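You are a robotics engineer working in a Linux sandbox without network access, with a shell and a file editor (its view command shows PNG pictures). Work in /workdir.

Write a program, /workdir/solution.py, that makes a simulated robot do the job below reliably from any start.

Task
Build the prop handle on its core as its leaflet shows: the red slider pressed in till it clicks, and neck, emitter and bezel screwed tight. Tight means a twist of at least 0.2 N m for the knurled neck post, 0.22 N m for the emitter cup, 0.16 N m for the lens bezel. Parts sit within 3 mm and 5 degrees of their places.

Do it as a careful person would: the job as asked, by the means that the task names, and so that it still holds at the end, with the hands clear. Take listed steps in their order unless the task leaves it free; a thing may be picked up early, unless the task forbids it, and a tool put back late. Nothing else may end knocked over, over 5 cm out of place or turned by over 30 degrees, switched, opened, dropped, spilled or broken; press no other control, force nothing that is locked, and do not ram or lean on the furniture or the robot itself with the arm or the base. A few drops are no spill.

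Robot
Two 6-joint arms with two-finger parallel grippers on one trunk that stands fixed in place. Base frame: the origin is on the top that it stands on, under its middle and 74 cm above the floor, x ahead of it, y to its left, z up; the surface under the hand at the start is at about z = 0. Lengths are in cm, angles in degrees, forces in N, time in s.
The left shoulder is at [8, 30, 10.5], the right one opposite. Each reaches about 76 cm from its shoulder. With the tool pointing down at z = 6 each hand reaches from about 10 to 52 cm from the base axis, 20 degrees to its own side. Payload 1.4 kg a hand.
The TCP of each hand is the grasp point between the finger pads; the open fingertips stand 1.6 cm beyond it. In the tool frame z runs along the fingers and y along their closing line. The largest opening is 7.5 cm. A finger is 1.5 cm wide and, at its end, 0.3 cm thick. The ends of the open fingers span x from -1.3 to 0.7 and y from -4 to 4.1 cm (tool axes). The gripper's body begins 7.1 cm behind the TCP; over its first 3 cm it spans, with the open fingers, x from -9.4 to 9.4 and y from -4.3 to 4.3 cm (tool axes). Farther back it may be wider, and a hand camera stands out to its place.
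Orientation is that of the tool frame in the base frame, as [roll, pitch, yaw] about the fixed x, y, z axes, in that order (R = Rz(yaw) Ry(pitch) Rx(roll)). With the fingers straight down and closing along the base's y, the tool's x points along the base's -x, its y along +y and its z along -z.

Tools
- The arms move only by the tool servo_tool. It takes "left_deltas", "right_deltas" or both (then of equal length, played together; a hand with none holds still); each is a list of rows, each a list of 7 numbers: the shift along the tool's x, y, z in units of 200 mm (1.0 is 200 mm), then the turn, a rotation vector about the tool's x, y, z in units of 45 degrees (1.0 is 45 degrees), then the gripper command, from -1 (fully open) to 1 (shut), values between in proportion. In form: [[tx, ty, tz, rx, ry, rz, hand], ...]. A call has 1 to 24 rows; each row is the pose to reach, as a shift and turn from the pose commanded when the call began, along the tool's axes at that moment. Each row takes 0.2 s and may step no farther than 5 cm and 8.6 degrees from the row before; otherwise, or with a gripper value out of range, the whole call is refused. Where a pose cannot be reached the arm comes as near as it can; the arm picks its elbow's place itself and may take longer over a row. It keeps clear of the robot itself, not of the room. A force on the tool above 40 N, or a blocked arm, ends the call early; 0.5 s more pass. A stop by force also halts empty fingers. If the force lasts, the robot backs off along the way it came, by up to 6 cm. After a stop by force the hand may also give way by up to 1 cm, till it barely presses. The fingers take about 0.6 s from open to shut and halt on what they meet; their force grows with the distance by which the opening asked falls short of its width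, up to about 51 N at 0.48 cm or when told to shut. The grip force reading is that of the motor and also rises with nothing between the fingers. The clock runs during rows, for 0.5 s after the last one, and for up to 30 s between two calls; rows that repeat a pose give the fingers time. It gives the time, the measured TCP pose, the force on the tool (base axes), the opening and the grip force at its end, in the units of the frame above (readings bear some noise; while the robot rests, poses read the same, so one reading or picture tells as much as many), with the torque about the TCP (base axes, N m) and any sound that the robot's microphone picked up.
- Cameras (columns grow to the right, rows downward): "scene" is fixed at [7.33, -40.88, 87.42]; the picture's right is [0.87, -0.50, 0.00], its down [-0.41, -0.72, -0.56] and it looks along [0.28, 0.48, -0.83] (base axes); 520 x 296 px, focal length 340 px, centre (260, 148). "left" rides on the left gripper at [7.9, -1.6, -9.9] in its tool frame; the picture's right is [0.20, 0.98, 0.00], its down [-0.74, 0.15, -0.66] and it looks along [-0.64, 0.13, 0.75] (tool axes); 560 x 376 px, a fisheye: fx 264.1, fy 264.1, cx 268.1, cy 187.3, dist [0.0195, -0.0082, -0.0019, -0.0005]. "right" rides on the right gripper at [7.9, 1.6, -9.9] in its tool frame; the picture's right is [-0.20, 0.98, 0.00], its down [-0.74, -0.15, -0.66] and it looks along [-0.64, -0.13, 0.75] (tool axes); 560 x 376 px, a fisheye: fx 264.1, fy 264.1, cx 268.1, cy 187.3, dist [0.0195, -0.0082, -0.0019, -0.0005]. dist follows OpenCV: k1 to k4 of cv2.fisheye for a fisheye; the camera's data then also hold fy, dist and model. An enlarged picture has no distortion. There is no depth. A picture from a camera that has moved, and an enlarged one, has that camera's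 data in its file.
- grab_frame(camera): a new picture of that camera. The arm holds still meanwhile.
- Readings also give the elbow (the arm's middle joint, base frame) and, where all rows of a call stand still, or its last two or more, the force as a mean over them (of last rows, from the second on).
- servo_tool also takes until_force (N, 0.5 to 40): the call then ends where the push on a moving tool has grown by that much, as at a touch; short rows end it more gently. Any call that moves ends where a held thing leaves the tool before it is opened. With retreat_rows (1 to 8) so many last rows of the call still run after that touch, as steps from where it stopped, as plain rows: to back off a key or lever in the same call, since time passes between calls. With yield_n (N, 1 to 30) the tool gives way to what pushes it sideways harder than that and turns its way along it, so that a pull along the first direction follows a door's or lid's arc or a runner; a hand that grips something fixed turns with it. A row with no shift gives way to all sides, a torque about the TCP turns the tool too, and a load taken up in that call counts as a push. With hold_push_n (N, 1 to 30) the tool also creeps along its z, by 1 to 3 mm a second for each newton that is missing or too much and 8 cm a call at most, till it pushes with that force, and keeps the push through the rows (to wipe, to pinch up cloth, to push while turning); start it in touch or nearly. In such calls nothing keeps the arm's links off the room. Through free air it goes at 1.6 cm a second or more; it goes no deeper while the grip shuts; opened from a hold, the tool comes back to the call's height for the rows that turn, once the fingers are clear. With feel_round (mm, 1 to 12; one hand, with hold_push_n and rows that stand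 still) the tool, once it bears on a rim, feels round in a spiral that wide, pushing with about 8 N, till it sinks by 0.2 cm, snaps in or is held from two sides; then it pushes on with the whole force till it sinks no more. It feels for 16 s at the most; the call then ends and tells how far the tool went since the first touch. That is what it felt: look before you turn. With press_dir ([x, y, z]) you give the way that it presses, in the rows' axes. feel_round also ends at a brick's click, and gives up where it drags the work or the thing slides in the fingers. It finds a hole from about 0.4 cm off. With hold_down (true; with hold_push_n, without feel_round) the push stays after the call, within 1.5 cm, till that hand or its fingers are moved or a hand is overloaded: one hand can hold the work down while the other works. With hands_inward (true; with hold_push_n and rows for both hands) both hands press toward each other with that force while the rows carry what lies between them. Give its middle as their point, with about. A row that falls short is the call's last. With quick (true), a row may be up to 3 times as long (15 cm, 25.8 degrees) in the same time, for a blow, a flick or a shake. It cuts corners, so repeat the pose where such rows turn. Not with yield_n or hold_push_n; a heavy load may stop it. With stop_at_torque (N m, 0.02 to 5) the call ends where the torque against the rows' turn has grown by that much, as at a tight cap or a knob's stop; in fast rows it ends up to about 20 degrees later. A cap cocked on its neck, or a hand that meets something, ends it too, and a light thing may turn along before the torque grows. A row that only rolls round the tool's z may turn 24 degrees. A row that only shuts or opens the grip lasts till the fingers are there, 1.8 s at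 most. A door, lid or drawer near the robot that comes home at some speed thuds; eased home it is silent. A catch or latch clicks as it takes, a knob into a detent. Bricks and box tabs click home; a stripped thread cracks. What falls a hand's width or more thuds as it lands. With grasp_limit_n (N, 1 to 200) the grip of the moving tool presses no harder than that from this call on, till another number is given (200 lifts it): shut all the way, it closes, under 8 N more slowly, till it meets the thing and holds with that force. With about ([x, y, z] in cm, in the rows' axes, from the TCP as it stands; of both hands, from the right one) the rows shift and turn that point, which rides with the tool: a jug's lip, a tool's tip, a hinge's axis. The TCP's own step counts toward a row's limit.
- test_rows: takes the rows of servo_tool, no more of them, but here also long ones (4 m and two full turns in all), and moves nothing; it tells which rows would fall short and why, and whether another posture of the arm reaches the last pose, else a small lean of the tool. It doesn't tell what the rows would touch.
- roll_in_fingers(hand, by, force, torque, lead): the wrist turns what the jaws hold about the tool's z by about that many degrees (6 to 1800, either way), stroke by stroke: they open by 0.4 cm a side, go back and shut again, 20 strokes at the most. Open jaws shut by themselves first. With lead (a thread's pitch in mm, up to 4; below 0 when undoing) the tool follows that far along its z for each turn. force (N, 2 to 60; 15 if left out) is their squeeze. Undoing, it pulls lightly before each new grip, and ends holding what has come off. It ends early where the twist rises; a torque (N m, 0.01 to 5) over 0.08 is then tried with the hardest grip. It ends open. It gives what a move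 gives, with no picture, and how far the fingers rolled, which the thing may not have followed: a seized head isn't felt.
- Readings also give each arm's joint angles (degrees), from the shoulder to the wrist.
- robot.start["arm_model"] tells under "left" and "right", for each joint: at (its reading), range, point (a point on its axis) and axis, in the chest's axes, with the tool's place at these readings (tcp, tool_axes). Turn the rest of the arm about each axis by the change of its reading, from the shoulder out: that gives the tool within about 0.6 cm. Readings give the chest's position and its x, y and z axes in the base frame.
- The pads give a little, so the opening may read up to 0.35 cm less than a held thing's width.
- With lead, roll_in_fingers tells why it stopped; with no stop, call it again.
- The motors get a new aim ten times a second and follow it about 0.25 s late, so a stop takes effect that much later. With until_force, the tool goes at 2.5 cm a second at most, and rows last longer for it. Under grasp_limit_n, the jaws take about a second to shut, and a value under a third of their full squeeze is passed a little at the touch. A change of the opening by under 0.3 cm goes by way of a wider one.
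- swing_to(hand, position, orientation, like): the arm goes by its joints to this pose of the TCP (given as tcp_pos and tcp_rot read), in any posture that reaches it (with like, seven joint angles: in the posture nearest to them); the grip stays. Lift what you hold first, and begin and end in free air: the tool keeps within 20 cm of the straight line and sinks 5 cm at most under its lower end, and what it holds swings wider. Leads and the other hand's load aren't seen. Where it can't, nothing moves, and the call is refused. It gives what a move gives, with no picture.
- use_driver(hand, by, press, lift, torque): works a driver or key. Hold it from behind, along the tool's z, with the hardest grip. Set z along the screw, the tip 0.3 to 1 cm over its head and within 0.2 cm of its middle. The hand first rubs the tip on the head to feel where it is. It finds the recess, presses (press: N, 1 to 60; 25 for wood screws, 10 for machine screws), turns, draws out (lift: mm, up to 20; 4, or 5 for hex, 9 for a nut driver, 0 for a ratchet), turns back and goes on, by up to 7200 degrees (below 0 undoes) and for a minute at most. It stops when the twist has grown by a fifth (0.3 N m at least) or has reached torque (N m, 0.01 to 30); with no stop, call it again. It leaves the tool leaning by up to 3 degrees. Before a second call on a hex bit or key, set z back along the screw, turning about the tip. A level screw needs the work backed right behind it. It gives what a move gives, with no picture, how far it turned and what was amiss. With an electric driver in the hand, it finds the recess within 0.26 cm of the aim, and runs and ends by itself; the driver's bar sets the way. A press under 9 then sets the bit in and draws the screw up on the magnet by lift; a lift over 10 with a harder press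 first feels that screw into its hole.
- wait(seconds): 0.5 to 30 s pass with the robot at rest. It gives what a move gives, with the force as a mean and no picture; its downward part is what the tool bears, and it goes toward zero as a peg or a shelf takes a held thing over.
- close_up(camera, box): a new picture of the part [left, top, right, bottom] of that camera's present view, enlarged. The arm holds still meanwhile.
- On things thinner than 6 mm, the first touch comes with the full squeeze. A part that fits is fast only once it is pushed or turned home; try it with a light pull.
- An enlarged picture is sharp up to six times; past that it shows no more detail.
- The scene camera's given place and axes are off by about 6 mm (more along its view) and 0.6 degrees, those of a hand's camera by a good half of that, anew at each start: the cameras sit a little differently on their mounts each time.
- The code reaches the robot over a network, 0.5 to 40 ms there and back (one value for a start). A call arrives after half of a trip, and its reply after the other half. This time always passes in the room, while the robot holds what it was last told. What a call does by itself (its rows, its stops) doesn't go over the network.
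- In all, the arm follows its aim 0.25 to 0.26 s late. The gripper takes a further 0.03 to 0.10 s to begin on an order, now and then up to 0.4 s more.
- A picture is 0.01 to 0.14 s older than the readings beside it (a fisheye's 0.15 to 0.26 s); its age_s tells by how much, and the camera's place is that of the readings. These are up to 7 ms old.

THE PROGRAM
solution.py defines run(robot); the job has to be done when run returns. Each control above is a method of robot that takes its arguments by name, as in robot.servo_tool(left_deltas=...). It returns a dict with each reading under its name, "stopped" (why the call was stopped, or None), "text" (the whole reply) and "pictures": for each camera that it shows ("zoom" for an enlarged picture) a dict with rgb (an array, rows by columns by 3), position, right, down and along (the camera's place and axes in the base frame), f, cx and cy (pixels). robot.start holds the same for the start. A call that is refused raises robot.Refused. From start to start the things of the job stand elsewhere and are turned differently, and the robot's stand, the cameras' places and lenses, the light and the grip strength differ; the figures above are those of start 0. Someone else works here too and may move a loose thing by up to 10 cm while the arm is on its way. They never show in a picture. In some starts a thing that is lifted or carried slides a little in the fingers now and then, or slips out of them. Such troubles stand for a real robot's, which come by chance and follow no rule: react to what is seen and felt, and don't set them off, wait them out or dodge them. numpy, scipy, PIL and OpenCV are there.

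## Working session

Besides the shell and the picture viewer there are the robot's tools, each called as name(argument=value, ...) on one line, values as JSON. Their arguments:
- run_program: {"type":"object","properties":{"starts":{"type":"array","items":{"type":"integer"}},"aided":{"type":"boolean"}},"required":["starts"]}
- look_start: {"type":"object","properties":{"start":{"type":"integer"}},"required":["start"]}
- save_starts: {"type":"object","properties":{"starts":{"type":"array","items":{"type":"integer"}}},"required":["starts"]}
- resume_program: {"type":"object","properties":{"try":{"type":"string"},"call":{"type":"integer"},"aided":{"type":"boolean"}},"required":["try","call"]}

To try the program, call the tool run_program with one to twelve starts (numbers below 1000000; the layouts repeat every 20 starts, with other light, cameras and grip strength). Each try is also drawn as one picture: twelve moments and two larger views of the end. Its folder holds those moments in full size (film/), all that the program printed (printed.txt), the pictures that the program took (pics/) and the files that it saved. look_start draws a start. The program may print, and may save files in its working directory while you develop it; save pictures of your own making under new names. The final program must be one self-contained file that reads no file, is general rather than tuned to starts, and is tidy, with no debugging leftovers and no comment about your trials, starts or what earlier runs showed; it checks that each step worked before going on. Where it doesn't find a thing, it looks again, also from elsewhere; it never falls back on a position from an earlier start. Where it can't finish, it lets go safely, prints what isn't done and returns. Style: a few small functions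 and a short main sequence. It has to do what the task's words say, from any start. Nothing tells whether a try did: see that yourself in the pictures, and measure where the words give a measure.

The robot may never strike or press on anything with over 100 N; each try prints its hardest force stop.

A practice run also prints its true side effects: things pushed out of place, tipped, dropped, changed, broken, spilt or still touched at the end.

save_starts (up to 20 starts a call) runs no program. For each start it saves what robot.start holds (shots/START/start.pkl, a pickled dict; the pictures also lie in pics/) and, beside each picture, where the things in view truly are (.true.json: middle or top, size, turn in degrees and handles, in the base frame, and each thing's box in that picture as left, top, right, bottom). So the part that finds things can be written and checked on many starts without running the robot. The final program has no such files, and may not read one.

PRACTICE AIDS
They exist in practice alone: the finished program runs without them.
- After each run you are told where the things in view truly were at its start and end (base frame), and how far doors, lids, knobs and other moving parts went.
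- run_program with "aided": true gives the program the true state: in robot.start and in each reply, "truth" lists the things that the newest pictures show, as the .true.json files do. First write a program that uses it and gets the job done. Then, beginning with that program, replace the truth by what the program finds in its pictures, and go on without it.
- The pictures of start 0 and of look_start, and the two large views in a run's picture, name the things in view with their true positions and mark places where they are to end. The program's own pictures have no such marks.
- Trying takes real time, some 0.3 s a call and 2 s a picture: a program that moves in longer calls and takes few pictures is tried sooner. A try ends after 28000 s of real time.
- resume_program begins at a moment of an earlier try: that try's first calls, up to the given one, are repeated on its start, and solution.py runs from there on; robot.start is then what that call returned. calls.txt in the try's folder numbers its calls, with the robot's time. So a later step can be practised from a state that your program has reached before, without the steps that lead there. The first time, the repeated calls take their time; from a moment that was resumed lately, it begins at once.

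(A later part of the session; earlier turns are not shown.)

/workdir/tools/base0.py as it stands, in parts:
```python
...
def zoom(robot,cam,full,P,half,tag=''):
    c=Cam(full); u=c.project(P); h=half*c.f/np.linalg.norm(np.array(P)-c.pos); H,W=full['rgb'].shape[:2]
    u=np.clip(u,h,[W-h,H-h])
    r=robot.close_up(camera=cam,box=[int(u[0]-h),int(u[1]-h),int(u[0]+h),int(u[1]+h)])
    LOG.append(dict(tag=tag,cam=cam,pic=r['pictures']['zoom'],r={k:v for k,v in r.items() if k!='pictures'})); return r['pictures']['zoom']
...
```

run_program(starts=[160,161,162,163,164,165,166,167,168,169,170,171])

```text
start 160: the program ran to its end; ended at 1425 s after 880 calls; force stops 0; side effects: none; picture: runs/056_start160/film.png
truly, at the start (base frame, cm): belt ring middle [34.3, 14.1, 2.3], turned -90.0 degrees; ribbed collar middle [42.1, 30.0, 2.5], turned -90.0 degrees; leather grip ring middle [26.5, 22.5, 2.8], turned -90.0 degrees; brass spacer middle [34.3, 37.5, 2.3], turned -90.0 degrees; leather grip ring middle [42.1, 15.0, 2.8], turned -90.0 degrees; brass spacer middle [26.5, 30.0, 2.3], turned -90.0 degrees; leather grip ring middle [34.3, 22.5, 2.8], turned -90.0 degrees; brass spacer middle [26.5, 15.0, 2.3], turned -90.0 degrees; leather grip ring middle [42.1, 22.5, 2.8], turned -90.0 degrees; switch housing middle [33.6, 30.0, 4.1], turned -90.0 degrees; copper ring middle [26.5, -22.6, 2.4], turned -90.0 degrees; small cooling fin middle [26.5, -7.0, 2.5], turned -90.0 degrees; medium cooling fin middle [42.1, -22.6, 2.5], turned -90.0 degrees; large cooling fin middle [34.3, -7.0, 2.5], turned -90.0 degrees; lamp module middle [51.5, -21.6, 2.4], turned 124.0 degrees; green lens middle [46.7, 0.0, 2.2], turned 127.0 degrees
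truly, at the end (base frame, cm): belt ring middle [33.5, 3.2, 3.8], turned -89.0 degrees; ribbed collar middle [33.5, 4.1, 4.6], turned -117.0 degrees; leather grip ring middle [33.5, 4.0, 5.9], turned -153.0 degrees; brass spacer middle [33.5, 4.0, 6.9], turned -154.0 degrees; leather grip ring middle [33.5, 4.0, 8.0], turned -118.0 degrees; brass spacer middle [33.4, 4.0, 9.0], turned -83.0 degrees; leather grip ring middle [33.4, 4.0, 10.1], turned -119.0 degrees; brass spacer middle [33.5, 4.0, 11.1], turned -84.0 degrees; leather grip ring middle [33.5, 4.0, 12.2], turned -122.0 degrees; switch housing middle [32.7, 3.9, 15.1], turned -89.0 degrees; copper ring middle [33.5, 4.0, 17.5], turned -59.0 degrees; small cooling fin middle [33.4, 4.0, 20.2], turned -101.0 degrees; medium cooling fin middle [33.5, 4.0, 21.2], turned -65.0 degrees; large cooling fin middle [33.5, 4.0, 22.2], turned -102.0 degrees; lamp module middle [33.4, 4.0, 25.6], turned 148.0 degrees; green lens middle [33.4, 4.0, 27.2], turned 149.0 degrees
The slider has clicked.
The neck is tight, at 0.40 N m.
The cup is tight, at 0.39 N m.
The bezel is tight, at 0.31 N m.
The belt ring points -0.1 degrees off.
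The housing points 1.3 degrees off.
The handle is built.

start 161: the program ran to its end; ended at 1491 s after 912 calls; force stops 0; side effects: none; picture: runs/056_start161/film.png
truly, at the start (base frame, cm): belt ring middle [34.3, 19.1, 2.3], turned -90.0 degrees; ribbed collar middle [42.1, 35.0, 2.5], turned -90.0 degrees; leather grip ring middle [26.5, 27.5, 2.8], turned -90.0 degrees; brass spacer middle [34.3, 42.5, 2.3], turned -90.0 degrees; leather grip ring middle [42.1, 20.0, 2.8], turned -90.0 degrees; brass spacer middle [26.5, 35.0, 2.3], turned -90.0 degrees; leather grip ring middle [34.3, 27.5, 2.8], turned -90.0 degrees; brass spacer middle [26.5, 20.0, 2.3], turned -90.0 degrees; leather grip ring middle [42.1, 27.5, 2.8], turned -90.0 degrees; switch housing middle [33.6, 35.0, 4.1], turned -90.0 degrees; copper ring middle [26.5, -17.6, 2.4], turned -90.0 degrees; small cooling fin middle [26.5, -2.0, 2.5], turned -90.0 degrees; medium cooling fin middle [42.1, -17.6, 2.5], turned -90.0 degrees; large cooling fin middle [34.3, -2.0, 2.5], turned -90.0 degrees; lamp module middle [47.7, -19.0, 2.4], turned 52.0 degrees; green lens middle [16.5, 9.0, 1.0], turned 102.0 degrees
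truly, at the end (base frame, cm): belt ring middle [33.5, 8.1, 3.8], turned -90.0 degrees; ribbed collar middle [33.5, 9.0, 4.6], turned -146.0 degrees; leather grip ring middle [33.5, 9.0, 5.9], turned -74.0 degrees; brass spacer middle [33.5, 9.0, 6.9], turned -146.0 degrees; leather grip ring middle [33.5, 9.0, 8.0], turned -110.0 degrees; brass spacer middle [33.5, 9.0, 9.0], turned -147.0 degrees; leather grip ring middle [33.5, 9.0, 10.1], turned -111.0 degrees; brass spacer middle [33.5, 9.0, 11.1], turned -113.0 degrees; leather grip ring middle [33.5, 9.0, 12.2], turned -115.0 degrees; switch housing middle [32.7, 9.0, 15.1], turned -90.0 degrees; copper ring middle [33.4, 9.0, 17.5], turned -93.0 degrees; small cooling fin middle [33.6, 9.0, 20.2], turned -100.0 degrees; medium cooling fin middle [33.5, 9.0, 21.2], turned -64.0 degrees; large cooling fin middle [33.5, 9.0, 22.2], turned -100.0 degrees; lamp module middle [33.5, 9.0, 25.6], turned 84.0 degrees; green lens middle [33.5, 9.0, 27.2], turned 151.0 degrees
The slider has clicked.
The neck is tight, at 0.33 N m.
The cup is tight, at 0.38 N m.
The bezel is tight, at 0.36 N m.
The belt ring points 0.1 degrees off.
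The housing points 0.4 degrees off.
The handle is built.

start 162: the program ran to its end; ended at 1754 s after 1032 calls; force stops 0; side effects: none; picture: runs/056_start162/film.png
truly, at the start (base frame, cm): belt ring middle [29.3, 4.1, 2.3], turned -90.0 degrees; ribbed collar middle [37.1, 20.0, 2.5], turned -90.0 degrees; leather grip ring middle [21.5, 12.5, 2.8], turned -90.0 degrees; brass spacer middle [29.3, 27.5, 2.3], turned -90.0 degrees; leather grip ring middle [37.1, 5.0, 2.8], turned -90.0 degrees; brass spacer middle [21.5, 20.0, 2.3], turned -90.0 degrees; leather grip ring middle [29.3, 12.5, 2.8], turned -90.0 degrees; brass spacer middle [21.5, 5.0, 2.3], turned -90.0 degrees; leather grip ring middle [37.1, 12.5, 2.8], turned -90.0 degrees; switch housing middle [28.6, 20.0, 4.1], turned -90.0 degrees; copper ring middle [21.5, -32.6, 2.4], turned -90.0 degrees; small cooling fin middle [21.5, -17.0, 2.5], turned -90.0 degrees; medium cooling fin middle [37.1, -32.6, 2.5], turned -90.0 degrees; large cooling fin middle [29.3, -17.0, 2.5], turned -90.0 degrees; lamp module middle [12.3, -0.2, 1.2], turned -103.0 degrees; green lens middle [18.6, -8.5, 2.2], turned 99.0 degrees
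truly, at the end (base frame, cm): belt ring middle [28.5, -6.9, 3.8], turned -90.0 degrees; ribbed collar middle [28.5, -6.0, 4.6], turned -131.0 degrees; leather grip ring middle [28.5, -5.9, 5.9], turned -95.0 degrees; brass spacer middle [28.5, -5.9, 6.9], turned -133.0 degrees; leather grip ring middle [28.5, -6.0, 8.0], turned -95.0 degrees; brass spacer middle [28.5, -6.0, 9.0], turned -167.0 degrees; leather grip ring middle [28.5, -6.0, 10.1], turned -131.0 degrees; brass spacer middle [28.5, -6.0, 11.1], turned -97.0 degrees; leather grip ring middle [28.5, -6.0, 12.2], turned -135.0 degrees; switch housing middle [27.7, -6.0, 15.1], turned -88.0 degrees; copper ring middle [28.5, -6.0, 17.5], turned -135.0 degrees; small cooling fin middle [28.5, -6.0, 20.2], turned -143.0 degrees; medium cooling fin middle [28.5, -6.0, 21.2], turned -36.0 degrees; large cooling fin middle [28.4, -6.0, 22.2], turned -71.0 degrees; green lens middle [28.6, -6.0, 27.2], turned 72.0 degrees; switch slider middle [26.0, -6.1, 17.0], turned -88.0 degrees
Mishap: the belt ring does not sit on the stack as it should.
The slider has clicked.
Mishap: the fingers have not got hold of the neck.
The neck is tight, at 0.34 N m.
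The cup is tight, at 0.37 N m.
Mishap: the fingers have not got hold of the lens.
Mishap: the lens lies otherwise than it seemed.
Mishap: the lens lies otherwise than it seemed.
Mishap: the left arm finds no free way.
The bezel is tight, at 0.31 N m.
The belt ring points -0.6 degrees off.
The housing points 1.7 degrees off.
The handle is built.

start 163: the program ran to its end; ended at 1671 s after 1004 calls; force stops 0; side effects: none; picture: runs/056_start163/film.png
truly, at the start (base frame, cm): belt ring middle [29.3, 14.1, 2.3], turned -90.0 degrees; ribbed collar middle [37.1, 30.0, 2.5], turned -90.0 degrees; leather grip ring middle [21.5, 22.5, 2.8], turned -90.0 degrees; brass spacer middle [29.3, 37.5, 2.3], turned -90.0 degrees; leather grip ring middle [37.1, 15.0, 2.8], turned -90.0 degrees; brass spacer middle [21.5, 30.0, 2.3], turned -90.0 degrees; leather grip ring middle [29.3, 22.5, 2.8], turned -90.0 degrees; brass spacer middle [21.5, 15.0, 2.3], turned -90.0 degrees; leather grip ring middle [37.1, 22.5, 2.8], turned -90.0 degrees; switch housing middle [28.6, 30.0, 4.1], turned -90.0 degrees; copper ring middle [21.5, -22.6, 2.4], turned -90.0 degrees; small cooling fin middle [21.5, -7.0, 2.5], turned -90.0 degrees; medium cooling fin middle [37.1, -22.6, 2.5], turned -90.0 degrees; large cooling fin middle [29.3, -7.0, 2.5], turned -90.0 degrees; lamp module middle [14.0, -13.7, 1.2], turned 144.0 degrees; green lens middle [36.4, 5.7, 2.2], turned 71.0 degrees
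truly, at the end (base frame, cm): belt ring middle [28.5, 3.2, 3.8], turned -88.0 degrees; ribbed collar middle [28.5, 4.1, 4.6], turned -158.0 degrees; leather grip ring middle [28.5, 4.0, 5.9], turned -58.0 degrees; brass spacer middle [28.5, 4.0, 6.9], turned -158.0 degrees; leather grip ring middle [28.5, 4.0, 8.0], turned -129.0 degrees; brass spacer middle [28.5, 4.0, 9.0], turned 167.0 degrees; leather grip ring middle [28.5, 4.0, 10.1], turned -128.0 degrees; brass spacer middle [28.5, 4.0, 11.1], turned -95.0 degrees; leather grip ring middle [28.5, 4.0, 12.2], turned -133.0 degrees; switch housing middle [27.7, 4.0, 15.1], turned -90.0 degrees; copper ring middle [28.5, 4.0, 17.5], turned -168.0 degrees; small cooling fin middle [28.5, 4.0, 20.2], turned -96.0 degrees; medium cooling fin middle [28.5, 4.0, 21.2], turned -61.0 degrees; large cooling fin middle [28.6, 4.0, 22.2], turned -97.0 degrees; lamp module middle [28.5, 4.0, 25.6], turned 170.0 degrees; green lens middle [28.5, 4.0, 27.2], turned 99.0 degrees
Mishap: the brass spacer has slipped from the fingers.
The slider has clicked.
The neck is tight, at 0.35 N m.
The cup is tight, at 0.36 N m.
Mishap: no grasp fits the bezel as it lay.
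The bezel is tight, at 0.34 N m.
The belt ring points 0.2 degrees off.
The housing points 0.2 degrees off.
The handle is built.

start 164: the program ran to its end; ended at 1645 s after 992 calls; force stops 0; side effects: none; picture: runs/056_start164/film.png
truly, at the start (base frame, cm): belt ring middle [34.3, 14.1, 2.3], turned -90.0 degrees; ribbed collar middle [42.1, 30.0, 2.5], turned -90.0 degrees; leather grip ring middle [26.5, 22.5, 2.8], turned -90.0 degrees; brass spacer middle [34.3, 37.5, 2.3], turned -90.0 degrees; leather grip ring middle [42.1, 15.0, 2.8], turned -90.0 degrees; brass spacer middle [26.5, 30.0, 2.3], turned -90.0 degrees; leather grip ring middle [34.3, 22.5, 2.8], turned -90.0 degrees; brass spacer middle [26.5, 15.0, 2.3], turned -90.0 degrees; leather grip ring middle [42.1, 22.5, 2.8], turned -90.0 degrees; switch housing middle [33.6, 30.0, 4.1], turned -90.0 degrees; copper ring middle [26.5, -22.6, 2.4], turned -90.0 degrees; small cooling fin middle [26.5, -7.0, 2.5], turned -90.0 degrees; medium cooling fin middle [42.1, -22.6, 2.5], turned -90.0 degrees; large cooling fin middle [34.3, -7.0, 2.5], turned -90.0 degrees; lamp module middle [40.9, -29.2, 2.4], turned 138.0 degrees; green lens middle [39.8, 0.7, 2.2], turned -56.0 degrees
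truly, at the end (base frame, cm): belt ring middle [33.5, 3.1, 3.8], turned -93.0 degrees; ribbed collar middle [33.5, 4.0, 4.6], turned -152.0 degrees; leather grip ring middle [33.5, 4.0, 5.9], turned -116.0 degrees; brass spacer middle [33.5, 4.0, 6.9], turned -152.0 degrees; leather grip ring middle [33.5, 4.0, 8.0], turned -110.0 degrees; brass spacer middle [33.5, 4.0, 9.0], turned 172.0 degrees; leather grip ring middle [33.5, 4.0, 10.1], turned -116.0 degrees; brass spacer middle [33.5, 4.0, 11.1], turned -119.0 degrees; leather grip ring middle [33.5, 4.0, 12.2], turned -121.0 degrees; switch housing middle [32.7, 4.0, 15.1], turned -91.0 degrees; copper ring middle [33.5, 4.0, 17.5], turned -132.0 degrees; small cooling fin middle [33.5, 4.0, 20.2], turned -103.0 degrees; medium cooling fin middle [33.5, 4.0, 21.2], turned -68.0 degrees; large cooling fin middle [33.5, 4.0, 22.2], turned -104.0 degrees; green lens middle [33.6, 4.1, 27.2], turned -86.0 degrees; switch slider middle [31.0, 4.1, 17.0], turned -91.0 degrees
Mishap: the left arm was stopped on its way: stopped in row 12 (left hand): the held thing left the tool; the commanded pose is now the measured one.
Mishap: the left arm was stopped on its way: stopped in row 14 (left hand): the held thing left the tool; the commanded pose is now the measured one.
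Mishap: the belt ring has turned by -3 degrees.
The slider has clicked.
The neck is tight, at 0.33 N m.
The cup is tight, at 0.38 N m.
The bezel is tight, at 0.31 N m.
The belt ring points -1.3 degrees off.
The housing points -0.6 degrees off.
The handle is built.

start 165: the program ran to its end; ended at 1519 s after 952 calls; force stops 0; side effects: none; picture: runs/056_start165/film.png
truly, at the start (base frame, cm): belt ring middle [34.3, 14.1, 2.3], turned -90.0 degrees; ribbed collar middle [42.1, 30.0, 2.5], turned -90.0 degrees; leather grip ring middle [26.5, 22.5, 2.8], turned -90.0 degrees; brass spacer middle [34.3, 37.5, 2.3], turned -90.0 degrees; leather grip ring middle [42.1, 15.0, 2.8], turned -90.0 degrees; brass spacer middle [26.5, 30.0, 2.3], turned -90.0 degrees; leather grip ring middle [34.3, 22.5, 2.8], turned -90.0 degrees; brass spacer middle [26.5, 15.0, 2.3], turned -90.0 degrees; leather grip ring middle [42.1, 22.5, 2.8], turned -90.0 degrees; switch housing middle [33.6, 30.0, 4.1], turned -90.0 degrees; copper ring middle [26.5, -22.6, 2.4], turned -90.0 degrees; small cooling fin middle [26.5, -7.0, 2.5], turned -90.0 degrees; medium cooling fin middle [42.1, -22.6, 2.5], turned -90.0 degrees; large cooling fin middle [34.3, -7.0, 2.5], turned -90.0 degrees; lamp module middle [35.0, -28.9, 2.4], turned -126.0 degrees; green lens middle [18.4, -19.1, 1.0], turned 48.0 degrees
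truly, at the end (base frame, cm): belt ring middle [33.5, 3.2, 3.8], turned -90.0 degrees; ribbed collar middle [33.5, 4.0, 4.6], turned -151.0 degrees; leather grip ring middle [33.5, 4.1, 5.9], turned -85.0 degrees; brass spacer middle [33.5, 4.0, 6.9], turned -153.0 degrees; leather grip ring middle [33.5, 4.0, 8.0], turned -123.0 degrees; brass spacer middle [33.5, 4.0, 9.0], turned -152.0 degrees; leather grip ring middle [33.5, 4.0, 10.1], turned -123.0 degrees; brass spacer middle [33.5, 4.0, 11.1], turned -118.0 degrees; leather grip ring middle [33.5, 4.0, 12.2], turned -129.0 degrees; switch housing middle [32.7, 4.0, 15.1], turned -91.0 degrees; copper ring middle [33.5, 4.0, 17.5], turned -132.0 degrees; small cooling fin middle [33.5, 4.0, 20.2], turned -103.0 degrees; medium cooling fin middle [33.5, 4.0, 21.2], turned -67.0 degrees; large cooling fin middle [33.5, 4.0, 22.2], turned -103.0 degrees; lamp module middle [33.5, 4.0, 25.6], turned -100.0 degrees; green lens middle [33.5, 4.0, 27.2], turned 107.0 degrees
The slider has clicked.
The neck is tight, at 0.34 N m.
The cup is tight, at 0.39 N m.
The bezel is tight, at 0.30 N m.
The belt ring points -0.7 degrees off.
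The housing points -0.1 degrees off.
The handle is built.

start 166: the program ran to its end; ended at 1758 s after 978 calls; force stops 0; side effects: none; picture: runs/056_start166/film.png
truly, at the start (base frame, cm): belt ring middle [29.3, 9.1, 2.3], turned -90.0 degrees; ribbed collar middle [37.1, 25.0, 2.5], turned -90.0 degrees; leather grip ring middle [21.5, 17.5, 2.8], turned -90.0 degrees; brass spacer middle [29.3, 32.5, 2.3], turned -90.0 degrees; leather grip ring middle [37.1, 10.0, 2.8], turned -90.0 degrees; brass spacer middle [21.5, 25.0, 2.3], turned -90.0 degrees; leather grip ring middle [29.3, 17.5, 2.8], turned -90.0 degrees; brass spacer middle [21.5, 10.0, 2.3], turned -90.0 degrees; leather grip ring middle [37.1, 17.5, 2.8], turned -90.0 degrees; switch housing middle [28.6, 25.0, 4.1], turned -90.0 degrees; copper ring middle [21.5, -27.6, 2.4], turned -90.0 degrees; small cooling fin middle [21.5, -12.0, 2.5], turned -90.0 degrees; medium cooling fin middle [37.1, -27.6, 2.5], turned -90.0 degrees; large cooling fin middle [29.3, -12.0, 2.5], turned -90.0 degrees; lamp module middle [11.5, -18.0, 1.2], turned 146.0 degrees; green lens middle [12.2, -0.7, 1.0], turned -77.0 degrees
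truly, at the end (base frame, cm): belt ring middle [28.4, -1.9, 3.8], turned -90.0 degrees; ribbed collar middle [28.5, -1.0, 4.6], turned -126.0 degrees; leather grip ring middle [28.5, -1.0, 5.9], turned -57.0 degrees; brass spacer middle [28.5, -1.0, 6.9], turned -165.0 degrees; leather grip ring middle [28.5, -1.0, 8.0], turned -129.0 degrees; brass spacer middle [28.5, -1.0, 9.0], turned -57.0 degrees; leather grip ring middle [28.5, -1.0, 10.1], turned -129.0 degrees; brass spacer middle [28.5, -1.0, 11.1], turned -95.0 degrees; leather grip ring middle [28.5, -1.0, 12.2], turned -133.0 degrees; switch housing middle [27.8, -1.0, 15.1], turned -92.0 degrees; copper ring middle [28.5, -1.0, 17.5], turned -30.0 degrees; small cooling fin middle [28.5, -1.0, 20.2], turned -108.0 degrees; medium cooling fin middle [28.5, -1.0, 21.2], turned -64.0 degrees; large cooling fin middle [28.5, -1.0, 22.2], turned -100.0 degrees; lamp module middle [28.4, -1.0, 25.6], turned -151.0 degrees; green lens middle [28.5, -1.0, 27.2], turned -121.0 degrees
Mishap: the housing has slipped from the fingers.
The slider has clicked.
The neck is tight, at 0.35 N m.
The cup is tight, at 0.36 N m.
Mishap: the fingers have not got hold of the lamp.
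Mishap: the fingers have not got hold of the lamp.
Mishap: the fingers have not got hold of the bezel.
Mishap: the fingers have not got hold of the bezel.
Mishap: no grasp fits the bezel as it lay.
The bezel is tight, at 0.33 N m.
The belt ring points -0.8 degrees off.
The housing points -1.6 degrees off.
The handle is built.

start 167: the program ran to its end; ended at 1593 s after 962 calls; force stops 0; side effects: none; picture: runs/056_start167/film.png
truly, at the start (base frame, cm): belt ring middle [34.3, 14.1, 2.3], turned -90.0 degrees; ribbed collar middle [42.1, 30.0, 2.5], turned -90.0 degrees; leather grip ring middle [26.5, 22.5, 2.8], turned -90.0 degrees; brass spacer middle [34.3, 37.5, 2.3], turned -90.0 degrees; leather grip ring middle [42.1, 15.0, 2.8], turned -90.0 degrees; brass spacer middle [26.5, 30.0, 2.3], turned -90.0 degrees; leather grip ring middle [34.3, 22.5, 2.8], turned -90.0 degrees; brass spacer middle [26.5, 15.0, 2.3], turned -90.0 degrees; leather grip ring middle [42.1, 22.5, 2.8], turned -90.0 degrees; switch housing middle [33.6, 30.0, 4.1], turned -90.0 degrees; copper ring middle [26.5, -22.6, 2.4], turned -90.0 degrees; small cooling fin middle [26.5, -7.0, 2.5], turned -90.0 degrees; medium cooling fin middle [42.1, -22.6, 2.5], turned -90.0 degrees; large cooling fin middle [34.3, -7.0, 2.5], turned -90.0 degrees; lamp module middle [23.5, 2.5, 2.4], turned -141.0 degrees; green lens middle [42.7, -32.9, 2.2], turned 36.0 degrees
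truly, at the end (base frame, cm): belt ring middle [33.5, 3.1, 3.8], turned -90.0 degrees; ribbed collar middle [33.5, 4.0, 4.6], turned -152.0 degrees; leather grip ring middle [33.5, 4.1, 5.9], turned -153.0 degrees; brass spacer middle [33.5, 4.0, 6.9], turned -152.0 degrees; leather grip ring middle [33.5, 4.0, 8.0], turned -116.0 degrees; brass spacer middle [33.5, 4.0, 9.0], turned 171.0 degrees; leather grip ring middle [33.5, 4.0, 10.1], turned -117.0 degrees; brass spacer middle [33.5, 4.0, 11.1], turned -119.0 degrees; leather grip ring middle [33.5, 4.0, 12.2], turned -121.0 degrees; switch housing middle [32.7, 4.0, 15.1], turned -90.0 degrees; copper ring middle [33.5, 4.0, 17.5], turned -59.0 degrees; small cooling fin middle [33.5, 4.0, 20.2], turned -100.0 degrees; medium cooling fin middle [33.5, 4.0, 21.2], turned -63.0 degrees; large cooling fin middle [33.5, 4.0, 22.2], turned -100.0 degrees; lamp module middle [33.4, 4.0, 25.6], turned -127.0 degrees; green lens middle [33.4, 4.0, 27.2], turned 82.0 degrees
Mishap: the belt ring does not sit on the stack as it should.
The slider has clicked.
The neck is tight, at 0.37 N m.
The cup is tight, at 0.37 N m.
The bezel is tight, at 0.34 N m.
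The belt ring points -0.1 degrees off.
The housing points 0.7 degrees off.
The handle is built.

start 168: the program ran to its end; ended at 1459 s after 876 calls; force stops 0; side effects: none; picture: runs/056_start168/film.png
truly, at the start (base frame, cm): belt ring middle [29.3, 9.1, 2.3], turned -90.0 degrees; ribbed collar middle [37.1, 25.0, 2.5], turned -90.0 degrees; leather grip ring middle [21.5, 17.5, 2.8], turned -90.0 degrees; brass spacer middle [29.3, 32.5, 2.3], turned -90.0 degrees; leather grip ring middle [37.1, 10.0, 2.8], turned -90.0 degrees; brass spacer middle [21.5, 25.0, 2.3], turned -90.0 degrees; leather grip ring middle [29.3, 17.5, 2.8], turned -90.0 degrees; brass spacer middle [21.5, 10.0, 2.3], turned -90.0 degrees; leather grip ring middle [37.1, 17.5, 2.8], turned -90.0 degrees; switch housing middle [28.6, 25.0, 4.1], turned -90.0 degrees; copper ring middle [21.5, -27.6, 2.4], turned -90.0 degrees; small cooling fin middle [21.5, -12.0, 2.5], turned -90.0 degrees; medium cooling fin middle [37.1, -27.6, 2.5], turned -90.0 degrees; large cooling fin middle [29.3, -12.0, 2.5], turned -90.0 degrees; lamp module middle [39.3, -34.9, 2.4], turned -142.0 degrees; green lens middle [41.5, -7.3, 2.2], turned -63.0 degrees
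truly, at the end (base frame, cm): belt ring middle [28.5, -1.9, 3.8], turned -89.0 degrees; ribbed collar middle [28.5, -1.0, 4.6], turned -125.0 degrees; leather grip ring middle [28.5, -1.0, 5.9], turned -160.0 degrees; brass spacer middle [28.5, -1.0, 6.9], turned -161.0 degrees; leather grip ring middle [28.5, -1.0, 8.0], turned -127.0 degrees; brass spacer middle [28.5, -1.0, 9.0], turned 164.0 degrees; leather grip ring middle [28.5, -1.0, 10.1], turned -124.0 degrees; brass spacer middle [28.5, -1.0, 11.1], turned -91.0 degrees; leather grip ring middle [28.5, -1.0, 12.2], turned -129.0 degrees; switch housing middle [27.7, -1.0, 15.1], turned -90.0 degrees; copper ring middle [28.5, -1.0, 17.5], turned -31.0 degrees; small cooling fin middle [28.5, -1.0, 20.2], turned -101.0 degrees; medium cooling fin middle [28.4, -1.0, 21.2], turned -65.0 degrees; large cooling fin middle [28.5, -1.0, 22.2], turned -102.0 degrees; green lens middle [28.4, -1.0, 27.2], turned -61.0 degrees; switch slider middle [26.0, -1.0, 17.0], turned -90.0 degrees
The slider has clicked.
The neck is tight, at 0.36 N m.
The cup is tight, at 0.38 N m.
The bezel is tight, at 0.30 N m.
The belt ring points -0.5 degrees off.
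The housing points 0.6 degrees off.
The handle is built.

start 169: the program ran to its end; ended at 1548 s after 911 calls; force stops 0; side effects: none; picture: runs/056_start169/film.png
truly, at the start (base frame, cm): belt ring middle [34.3, 9.1, 2.3], turned -90.0 degrees; ribbed collar middle [42.1, 25.0, 2.5], turned -90.0 degrees; leather grip ring middle [26.5, 17.5, 2.8], turned -90.0 degrees; brass spacer middle [34.3, 32.5, 2.3], turned -90.0 degrees; leather grip ring middle [42.1, 10.0, 2.8], turned -90.0 degrees; brass spacer middle [26.5, 25.0, 2.3], turned -90.0 degrees; leather grip ring middle [34.3, 17.5, 2.8], turned -90.0 degrees; brass spacer middle [26.5, 10.0, 2.3], turned -90.0 degrees; leather grip ring middle [42.1, 17.5, 2.8], turned -90.0 degrees; switch housing middle [33.6, 25.0, 4.1], turned -90.0 degrees; copper ring middle [26.5, -27.6, 2.4], turned -90.0 degrees; small cooling fin middle [26.5, -12.0, 2.5], turned -90.0 degrees; medium cooling fin middle [42.1, -27.6, 2.5], turned -90.0 degrees; large cooling fin middle [34.3, -12.0, 2.5], turned -90.0 degrees; lamp module middle [34.3, -46.6, 1.3], turned -10.0 degrees; green lens middle [24.6, -36.7, 2.2], turned 143.0 degrees
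truly, at the end (base frame, cm): belt ring middle [33.5, -1.9, 3.8], turned -91.0 degrees; ribbed collar middle [33.5, -1.0, 4.6], turned -122.0 degrees; leather grip ring middle [33.5, -1.0, 5.9], turned -122.0 degrees; brass spacer middle [33.5, -1.0, 6.9], turned -158.0 degrees; leather grip ring middle [33.5, -1.0, 8.0], turned -122.0 degrees; brass spacer middle [33.5, -1.0, 9.0], turned -87.0 degrees; leather grip ring middle [33.5, -1.0, 10.1], turned -123.0 degrees; brass spacer middle [33.5, -1.0, 11.1], turned -89.0 degrees; leather grip ring middle [33.5, -1.0, 12.2], turned -127.0 degrees; switch housing middle [32.7, -1.0, 15.1], turned -90.0 degrees; copper ring middle [33.4, -1.0, 17.5], turned -136.0 degrees; small cooling fin middle [33.5, -1.0, 20.2], turned -105.0 degrees; medium cooling fin middle [33.5, -1.0, 21.2], turned -67.0 degrees; large cooling fin middle [33.5, -1.0, 22.2], turned -69.0 degrees; green lens middle [33.5, -1.0, 27.2], turned 160.0 degrees; switch slider middle [31.0, -1.0, 17.0], turned -89.0 degrees
The slider has clicked.
The neck is tight, at 0.36 N m.
The cup is tight, at 0.36 N m.
The bezel is tight, at 0.33 N m.
The belt ring points -1.4 degrees off.
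The housing points 0.7 degrees off.
The handle is built.

start 170: the program ran to its end; ended at 1706 s after 1042 calls; force stops 0; side effects: none; picture: runs/056_start170/film.png
truly, at the start (base frame, cm): belt ring middle [34.3, 14.1, 2.3], turned -90.0 degrees; ribbed collar middle [42.1, 30.0, 2.5], turned -90.0 degrees; leather grip ring middle [26.5, 22.5, 2.8], turned -90.0 degrees; brass spacer middle [34.3, 37.5, 2.3], turned -90.0 degrees; leather grip ring middle [42.1, 15.0, 2.8], turned -90.0 degrees; brass spacer middle [26.5, 30.0, 2.3], turned -90.0 degrees; leather grip ring middle [34.3, 22.5, 2.8], turned -90.0 degrees; brass spacer middle [26.5, 15.0, 2.3], turned -90.0 degrees; leather grip ring middle [42.1, 22.5, 2.8], turned -90.0 degrees; switch housing middle [33.6, 30.0, 4.1], turned -90.0 degrees; copper ring middle [26.5, -22.6, 2.4], turned -90.0 degrees; small cooling fin middle [26.5, -7.0, 2.5], turned -90.0 degrees; medium cooling fin middle [42.1, -22.6, 2.5], turned -90.0 degrees; large cooling fin middle [34.3, -7.0, 2.5], turned -90.0 degrees; lamp module middle [29.9, -13.4, 2.4], turned 166.0 degrees; green lens middle [33.4, -26.8, 2.2], turned -41.0 degrees
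truly, at the end (base frame, cm): belt ring middle [33.5, 3.1, 3.8], turned -89.0 degrees; ribbed collar middle [33.5, 4.0, 4.6], turned -167.0 degrees; leather grip ring middle [33.5, 4.0, 5.9], turned -153.0 degrees; brass spacer middle [33.5, 4.0, 6.9], turned -155.0 degrees; leather grip ring middle [33.5, 4.0, 8.0], turned -119.0 degrees; brass spacer middle [33.5, 4.0, 9.0], turned -83.0 degrees; leather grip ring middle [33.5, 4.0, 10.1], turned -119.0 degrees; brass spacer middle [33.5, 4.0, 11.1], turned -85.0 degrees; leather grip ring middle [33.5, 4.0, 12.2], turned -124.0 degrees; switch housing middle [32.7, 4.0, 15.1], turned -91.0 degrees; copper ring middle [33.5, 4.0, 17.5], turned -60.0 degrees; small cooling fin middle [33.5, 4.0, 20.2], turned -107.0 degrees; medium cooling fin middle [33.5, 4.0, 21.2], turned -71.0 degrees; large cooling fin middle [33.5, 4.0, 22.2], turned -108.0 degrees; green lens middle [33.5, 4.0, 27.2], turned -8.0 degrees; switch slider middle [31.0, 4.0, 17.0], turned -91.0 degrees
Mishap: the left arm was stopped on its way: stopped in row 23 (left hand): the held thing left the tool; the commanded pose is now the measured one.
Mishap: the left arm was stopped on its way: stopped in row 23 (left hand): the held thing left the tool; the commanded pose is now the measured one.
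The slider has clicked.
The neck is tight, at 0.36 N m.
The cup is tight, at 0.39 N m.
The bezel is tight, at 0.30 N m.
The belt ring points 0.8 degrees off.
The housing points -0.3 degrees off.
The handle is built.

start 171: the program ran to its end; ended at 1590 s after 971 calls; force stops 0; side effects: none; picture: runs/056_start171/film.png
truly, at the start (base frame, cm): belt ring middle [34.3, 14.1, 2.3], turned -90.0 degrees; ribbed collar middle [42.1, 30.0, 2.5], turned -90.0 degrees; leather grip ring middle [26.5, 22.5, 2.8], turned -90.0 degrees; brass spacer middle [34.3, 37.5, 2.3], turned -90.0 degrees; leather grip ring middle [42.1, 15.0, 2.8], turned -90.0 degrees; brass spacer middle [26.5, 30.0, 2.3], turned -90.0 degrees; leather grip ring middle [34.3, 22.5, 2.8], turned -90.0 degrees; brass spacer middle [26.5, 15.0, 2.3], turned -90.0 degrees; leather grip ring middle [42.1, 22.5, 2.8], turned -90.0 degrees; switch housing middle [33.6, 30.0, 4.1], turned -90.0 degrees; copper ring middle [26.5, -22.6, 2.4], turned -90.0 degrees; small cooling fin middle [26.5, -7.0, 2.5], turned -90.0 degrees; medium cooling fin middle [42.1, -22.6, 2.5], turned -90.0 degrees; large cooling fin middle [34.3, -7.0, 2.5], turned -90.0 degrees; lamp module middle [28.8, -37.7, 2.4], turned 22.0 degrees; green lens middle [21.3, -13.7, 2.2], turned -38.0 degrees
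truly, at the end (base frame, cm): belt ring middle [33.5, 3.1, 3.8], turned -89.0 degrees; ribbed collar middle [33.5, 4.0, 4.6], turned -118.0 degrees; leather grip ring middle [33.5, 4.0, 5.9], turned -154.0 degrees; brass spacer middle [33.5, 4.0, 6.9], turned -154.0 degrees; leather grip ring middle [33.5, 4.1, 8.0], turned -122.0 degrees; brass spacer middle [33.5, 4.0, 9.0], turned -83.0 degrees; leather grip ring middle [33.5, 4.0, 10.1], turned -121.0 degrees; brass spacer middle [33.5, 4.0, 11.1], turned -85.0 degrees; leather grip ring middle [33.5, 4.0, 12.2], turned -124.0 degrees; switch housing middle [32.8, 4.0, 15.1], turned -89.0 degrees; copper ring middle [33.5, 4.0, 17.5], turned -60.0 degrees; small cooling fin middle [33.5, 4.0, 20.2], turned -102.0 degrees; medium cooling fin middle [33.4, 4.0, 21.2], turned -66.0 degrees; large cooling fin middle [33.4, 4.0, 22.2], turned -103.0 degrees; green lens middle [33.5, 4.0, 27.2], turned -89.0 degrees; switch slider middle [31.1, 4.0, 17.0], turned -89.0 degrees
Mishap: the belt ring does not sit on the stack as it should.
Mishap: the belt ring has turned by 3 degrees.
The slider has clicked.
The neck is tight, at 0.33 N m.
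The cup is tight, at 0.39 N m.
The bezel is tight, at 0.39 N m.
The belt ring points 1.8 degrees off.
The housing points 1.2 degrees off.
The handle is built.
```

```bash
cd /workdir && cat tools/ends.py; ls runs/056_start160/film; ls runs/056_start160/pics | grep png | tail -5
```

```text
import cv2,numpy as np,glob,sys
cols=[]
for d in sorted(glob.glob(f'runs/{sys.argv[1]}_start*'))[int(sys.argv[2]):int(sys.argv[3])]:
    z=sorted(glob.glob(d+'/pics/*zoom.png'),key=lambda f:int(f.split('/')[-1].split('_')[0]))
    a=cv2.resize(cv2.imread(z[-1])[::-1,::-1],(380,380))
    f=cv2.imread(d+'/film.png')[618:982,:640]; f=cv2.imread(sorted(glob.glob(d+'/film/*.png'))[-1]); f=cv2.resize(f,(380,238))
    c=np.vstack([a,f]).copy(); cv2.putText(c,d[-3:],(5,20),0,.7,(0,255,255),2); cols.append(c)
while len(cols)%4: cols.append(cols[0]*0)
cv2.imwrite('v/ends.png',np.vstack([np.hstack(cols[i:i+4]) for i in range(0,len(cols),4)]))
00_0s.png
01_40s.png
02_91s.png
03_165s.png
04_233s.png
05_324s.png
06_509s.png
07_703s.png
08_864s.png
09_1010s.png
10_1250s.png
11_1425s.png
846_zoom.png
847_zoom.png
928_zoom.png
932_zoom.png
936_zoom.png
```

```bash
cd /workdir && python3 - <<'E'
import cv2,numpy as np,glob
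cols=[]
for d in sorted(glob.glob('runs/056_start*')):
    z=sorted(glob.glob(d+'/pics/*zoom.png'),key=lambda f:int(f.split('/')[-1].split('_')[0]))
    a=[cv2.resize(cv2.imread(z[k])[::-1,::-1],(260,260)) for k in (-3,-1)]
    c=np.vstack(a).copy(); cv2.putText(c,d[-3:],(5,20),0,.7,(0,255,255),2); cols.append(c)
cv2.imwrite('v/ends.png',np.vstack([np.hstack(cols[i:i+6]) for i in (0,6)]))
E
```

```text
(no output)
```

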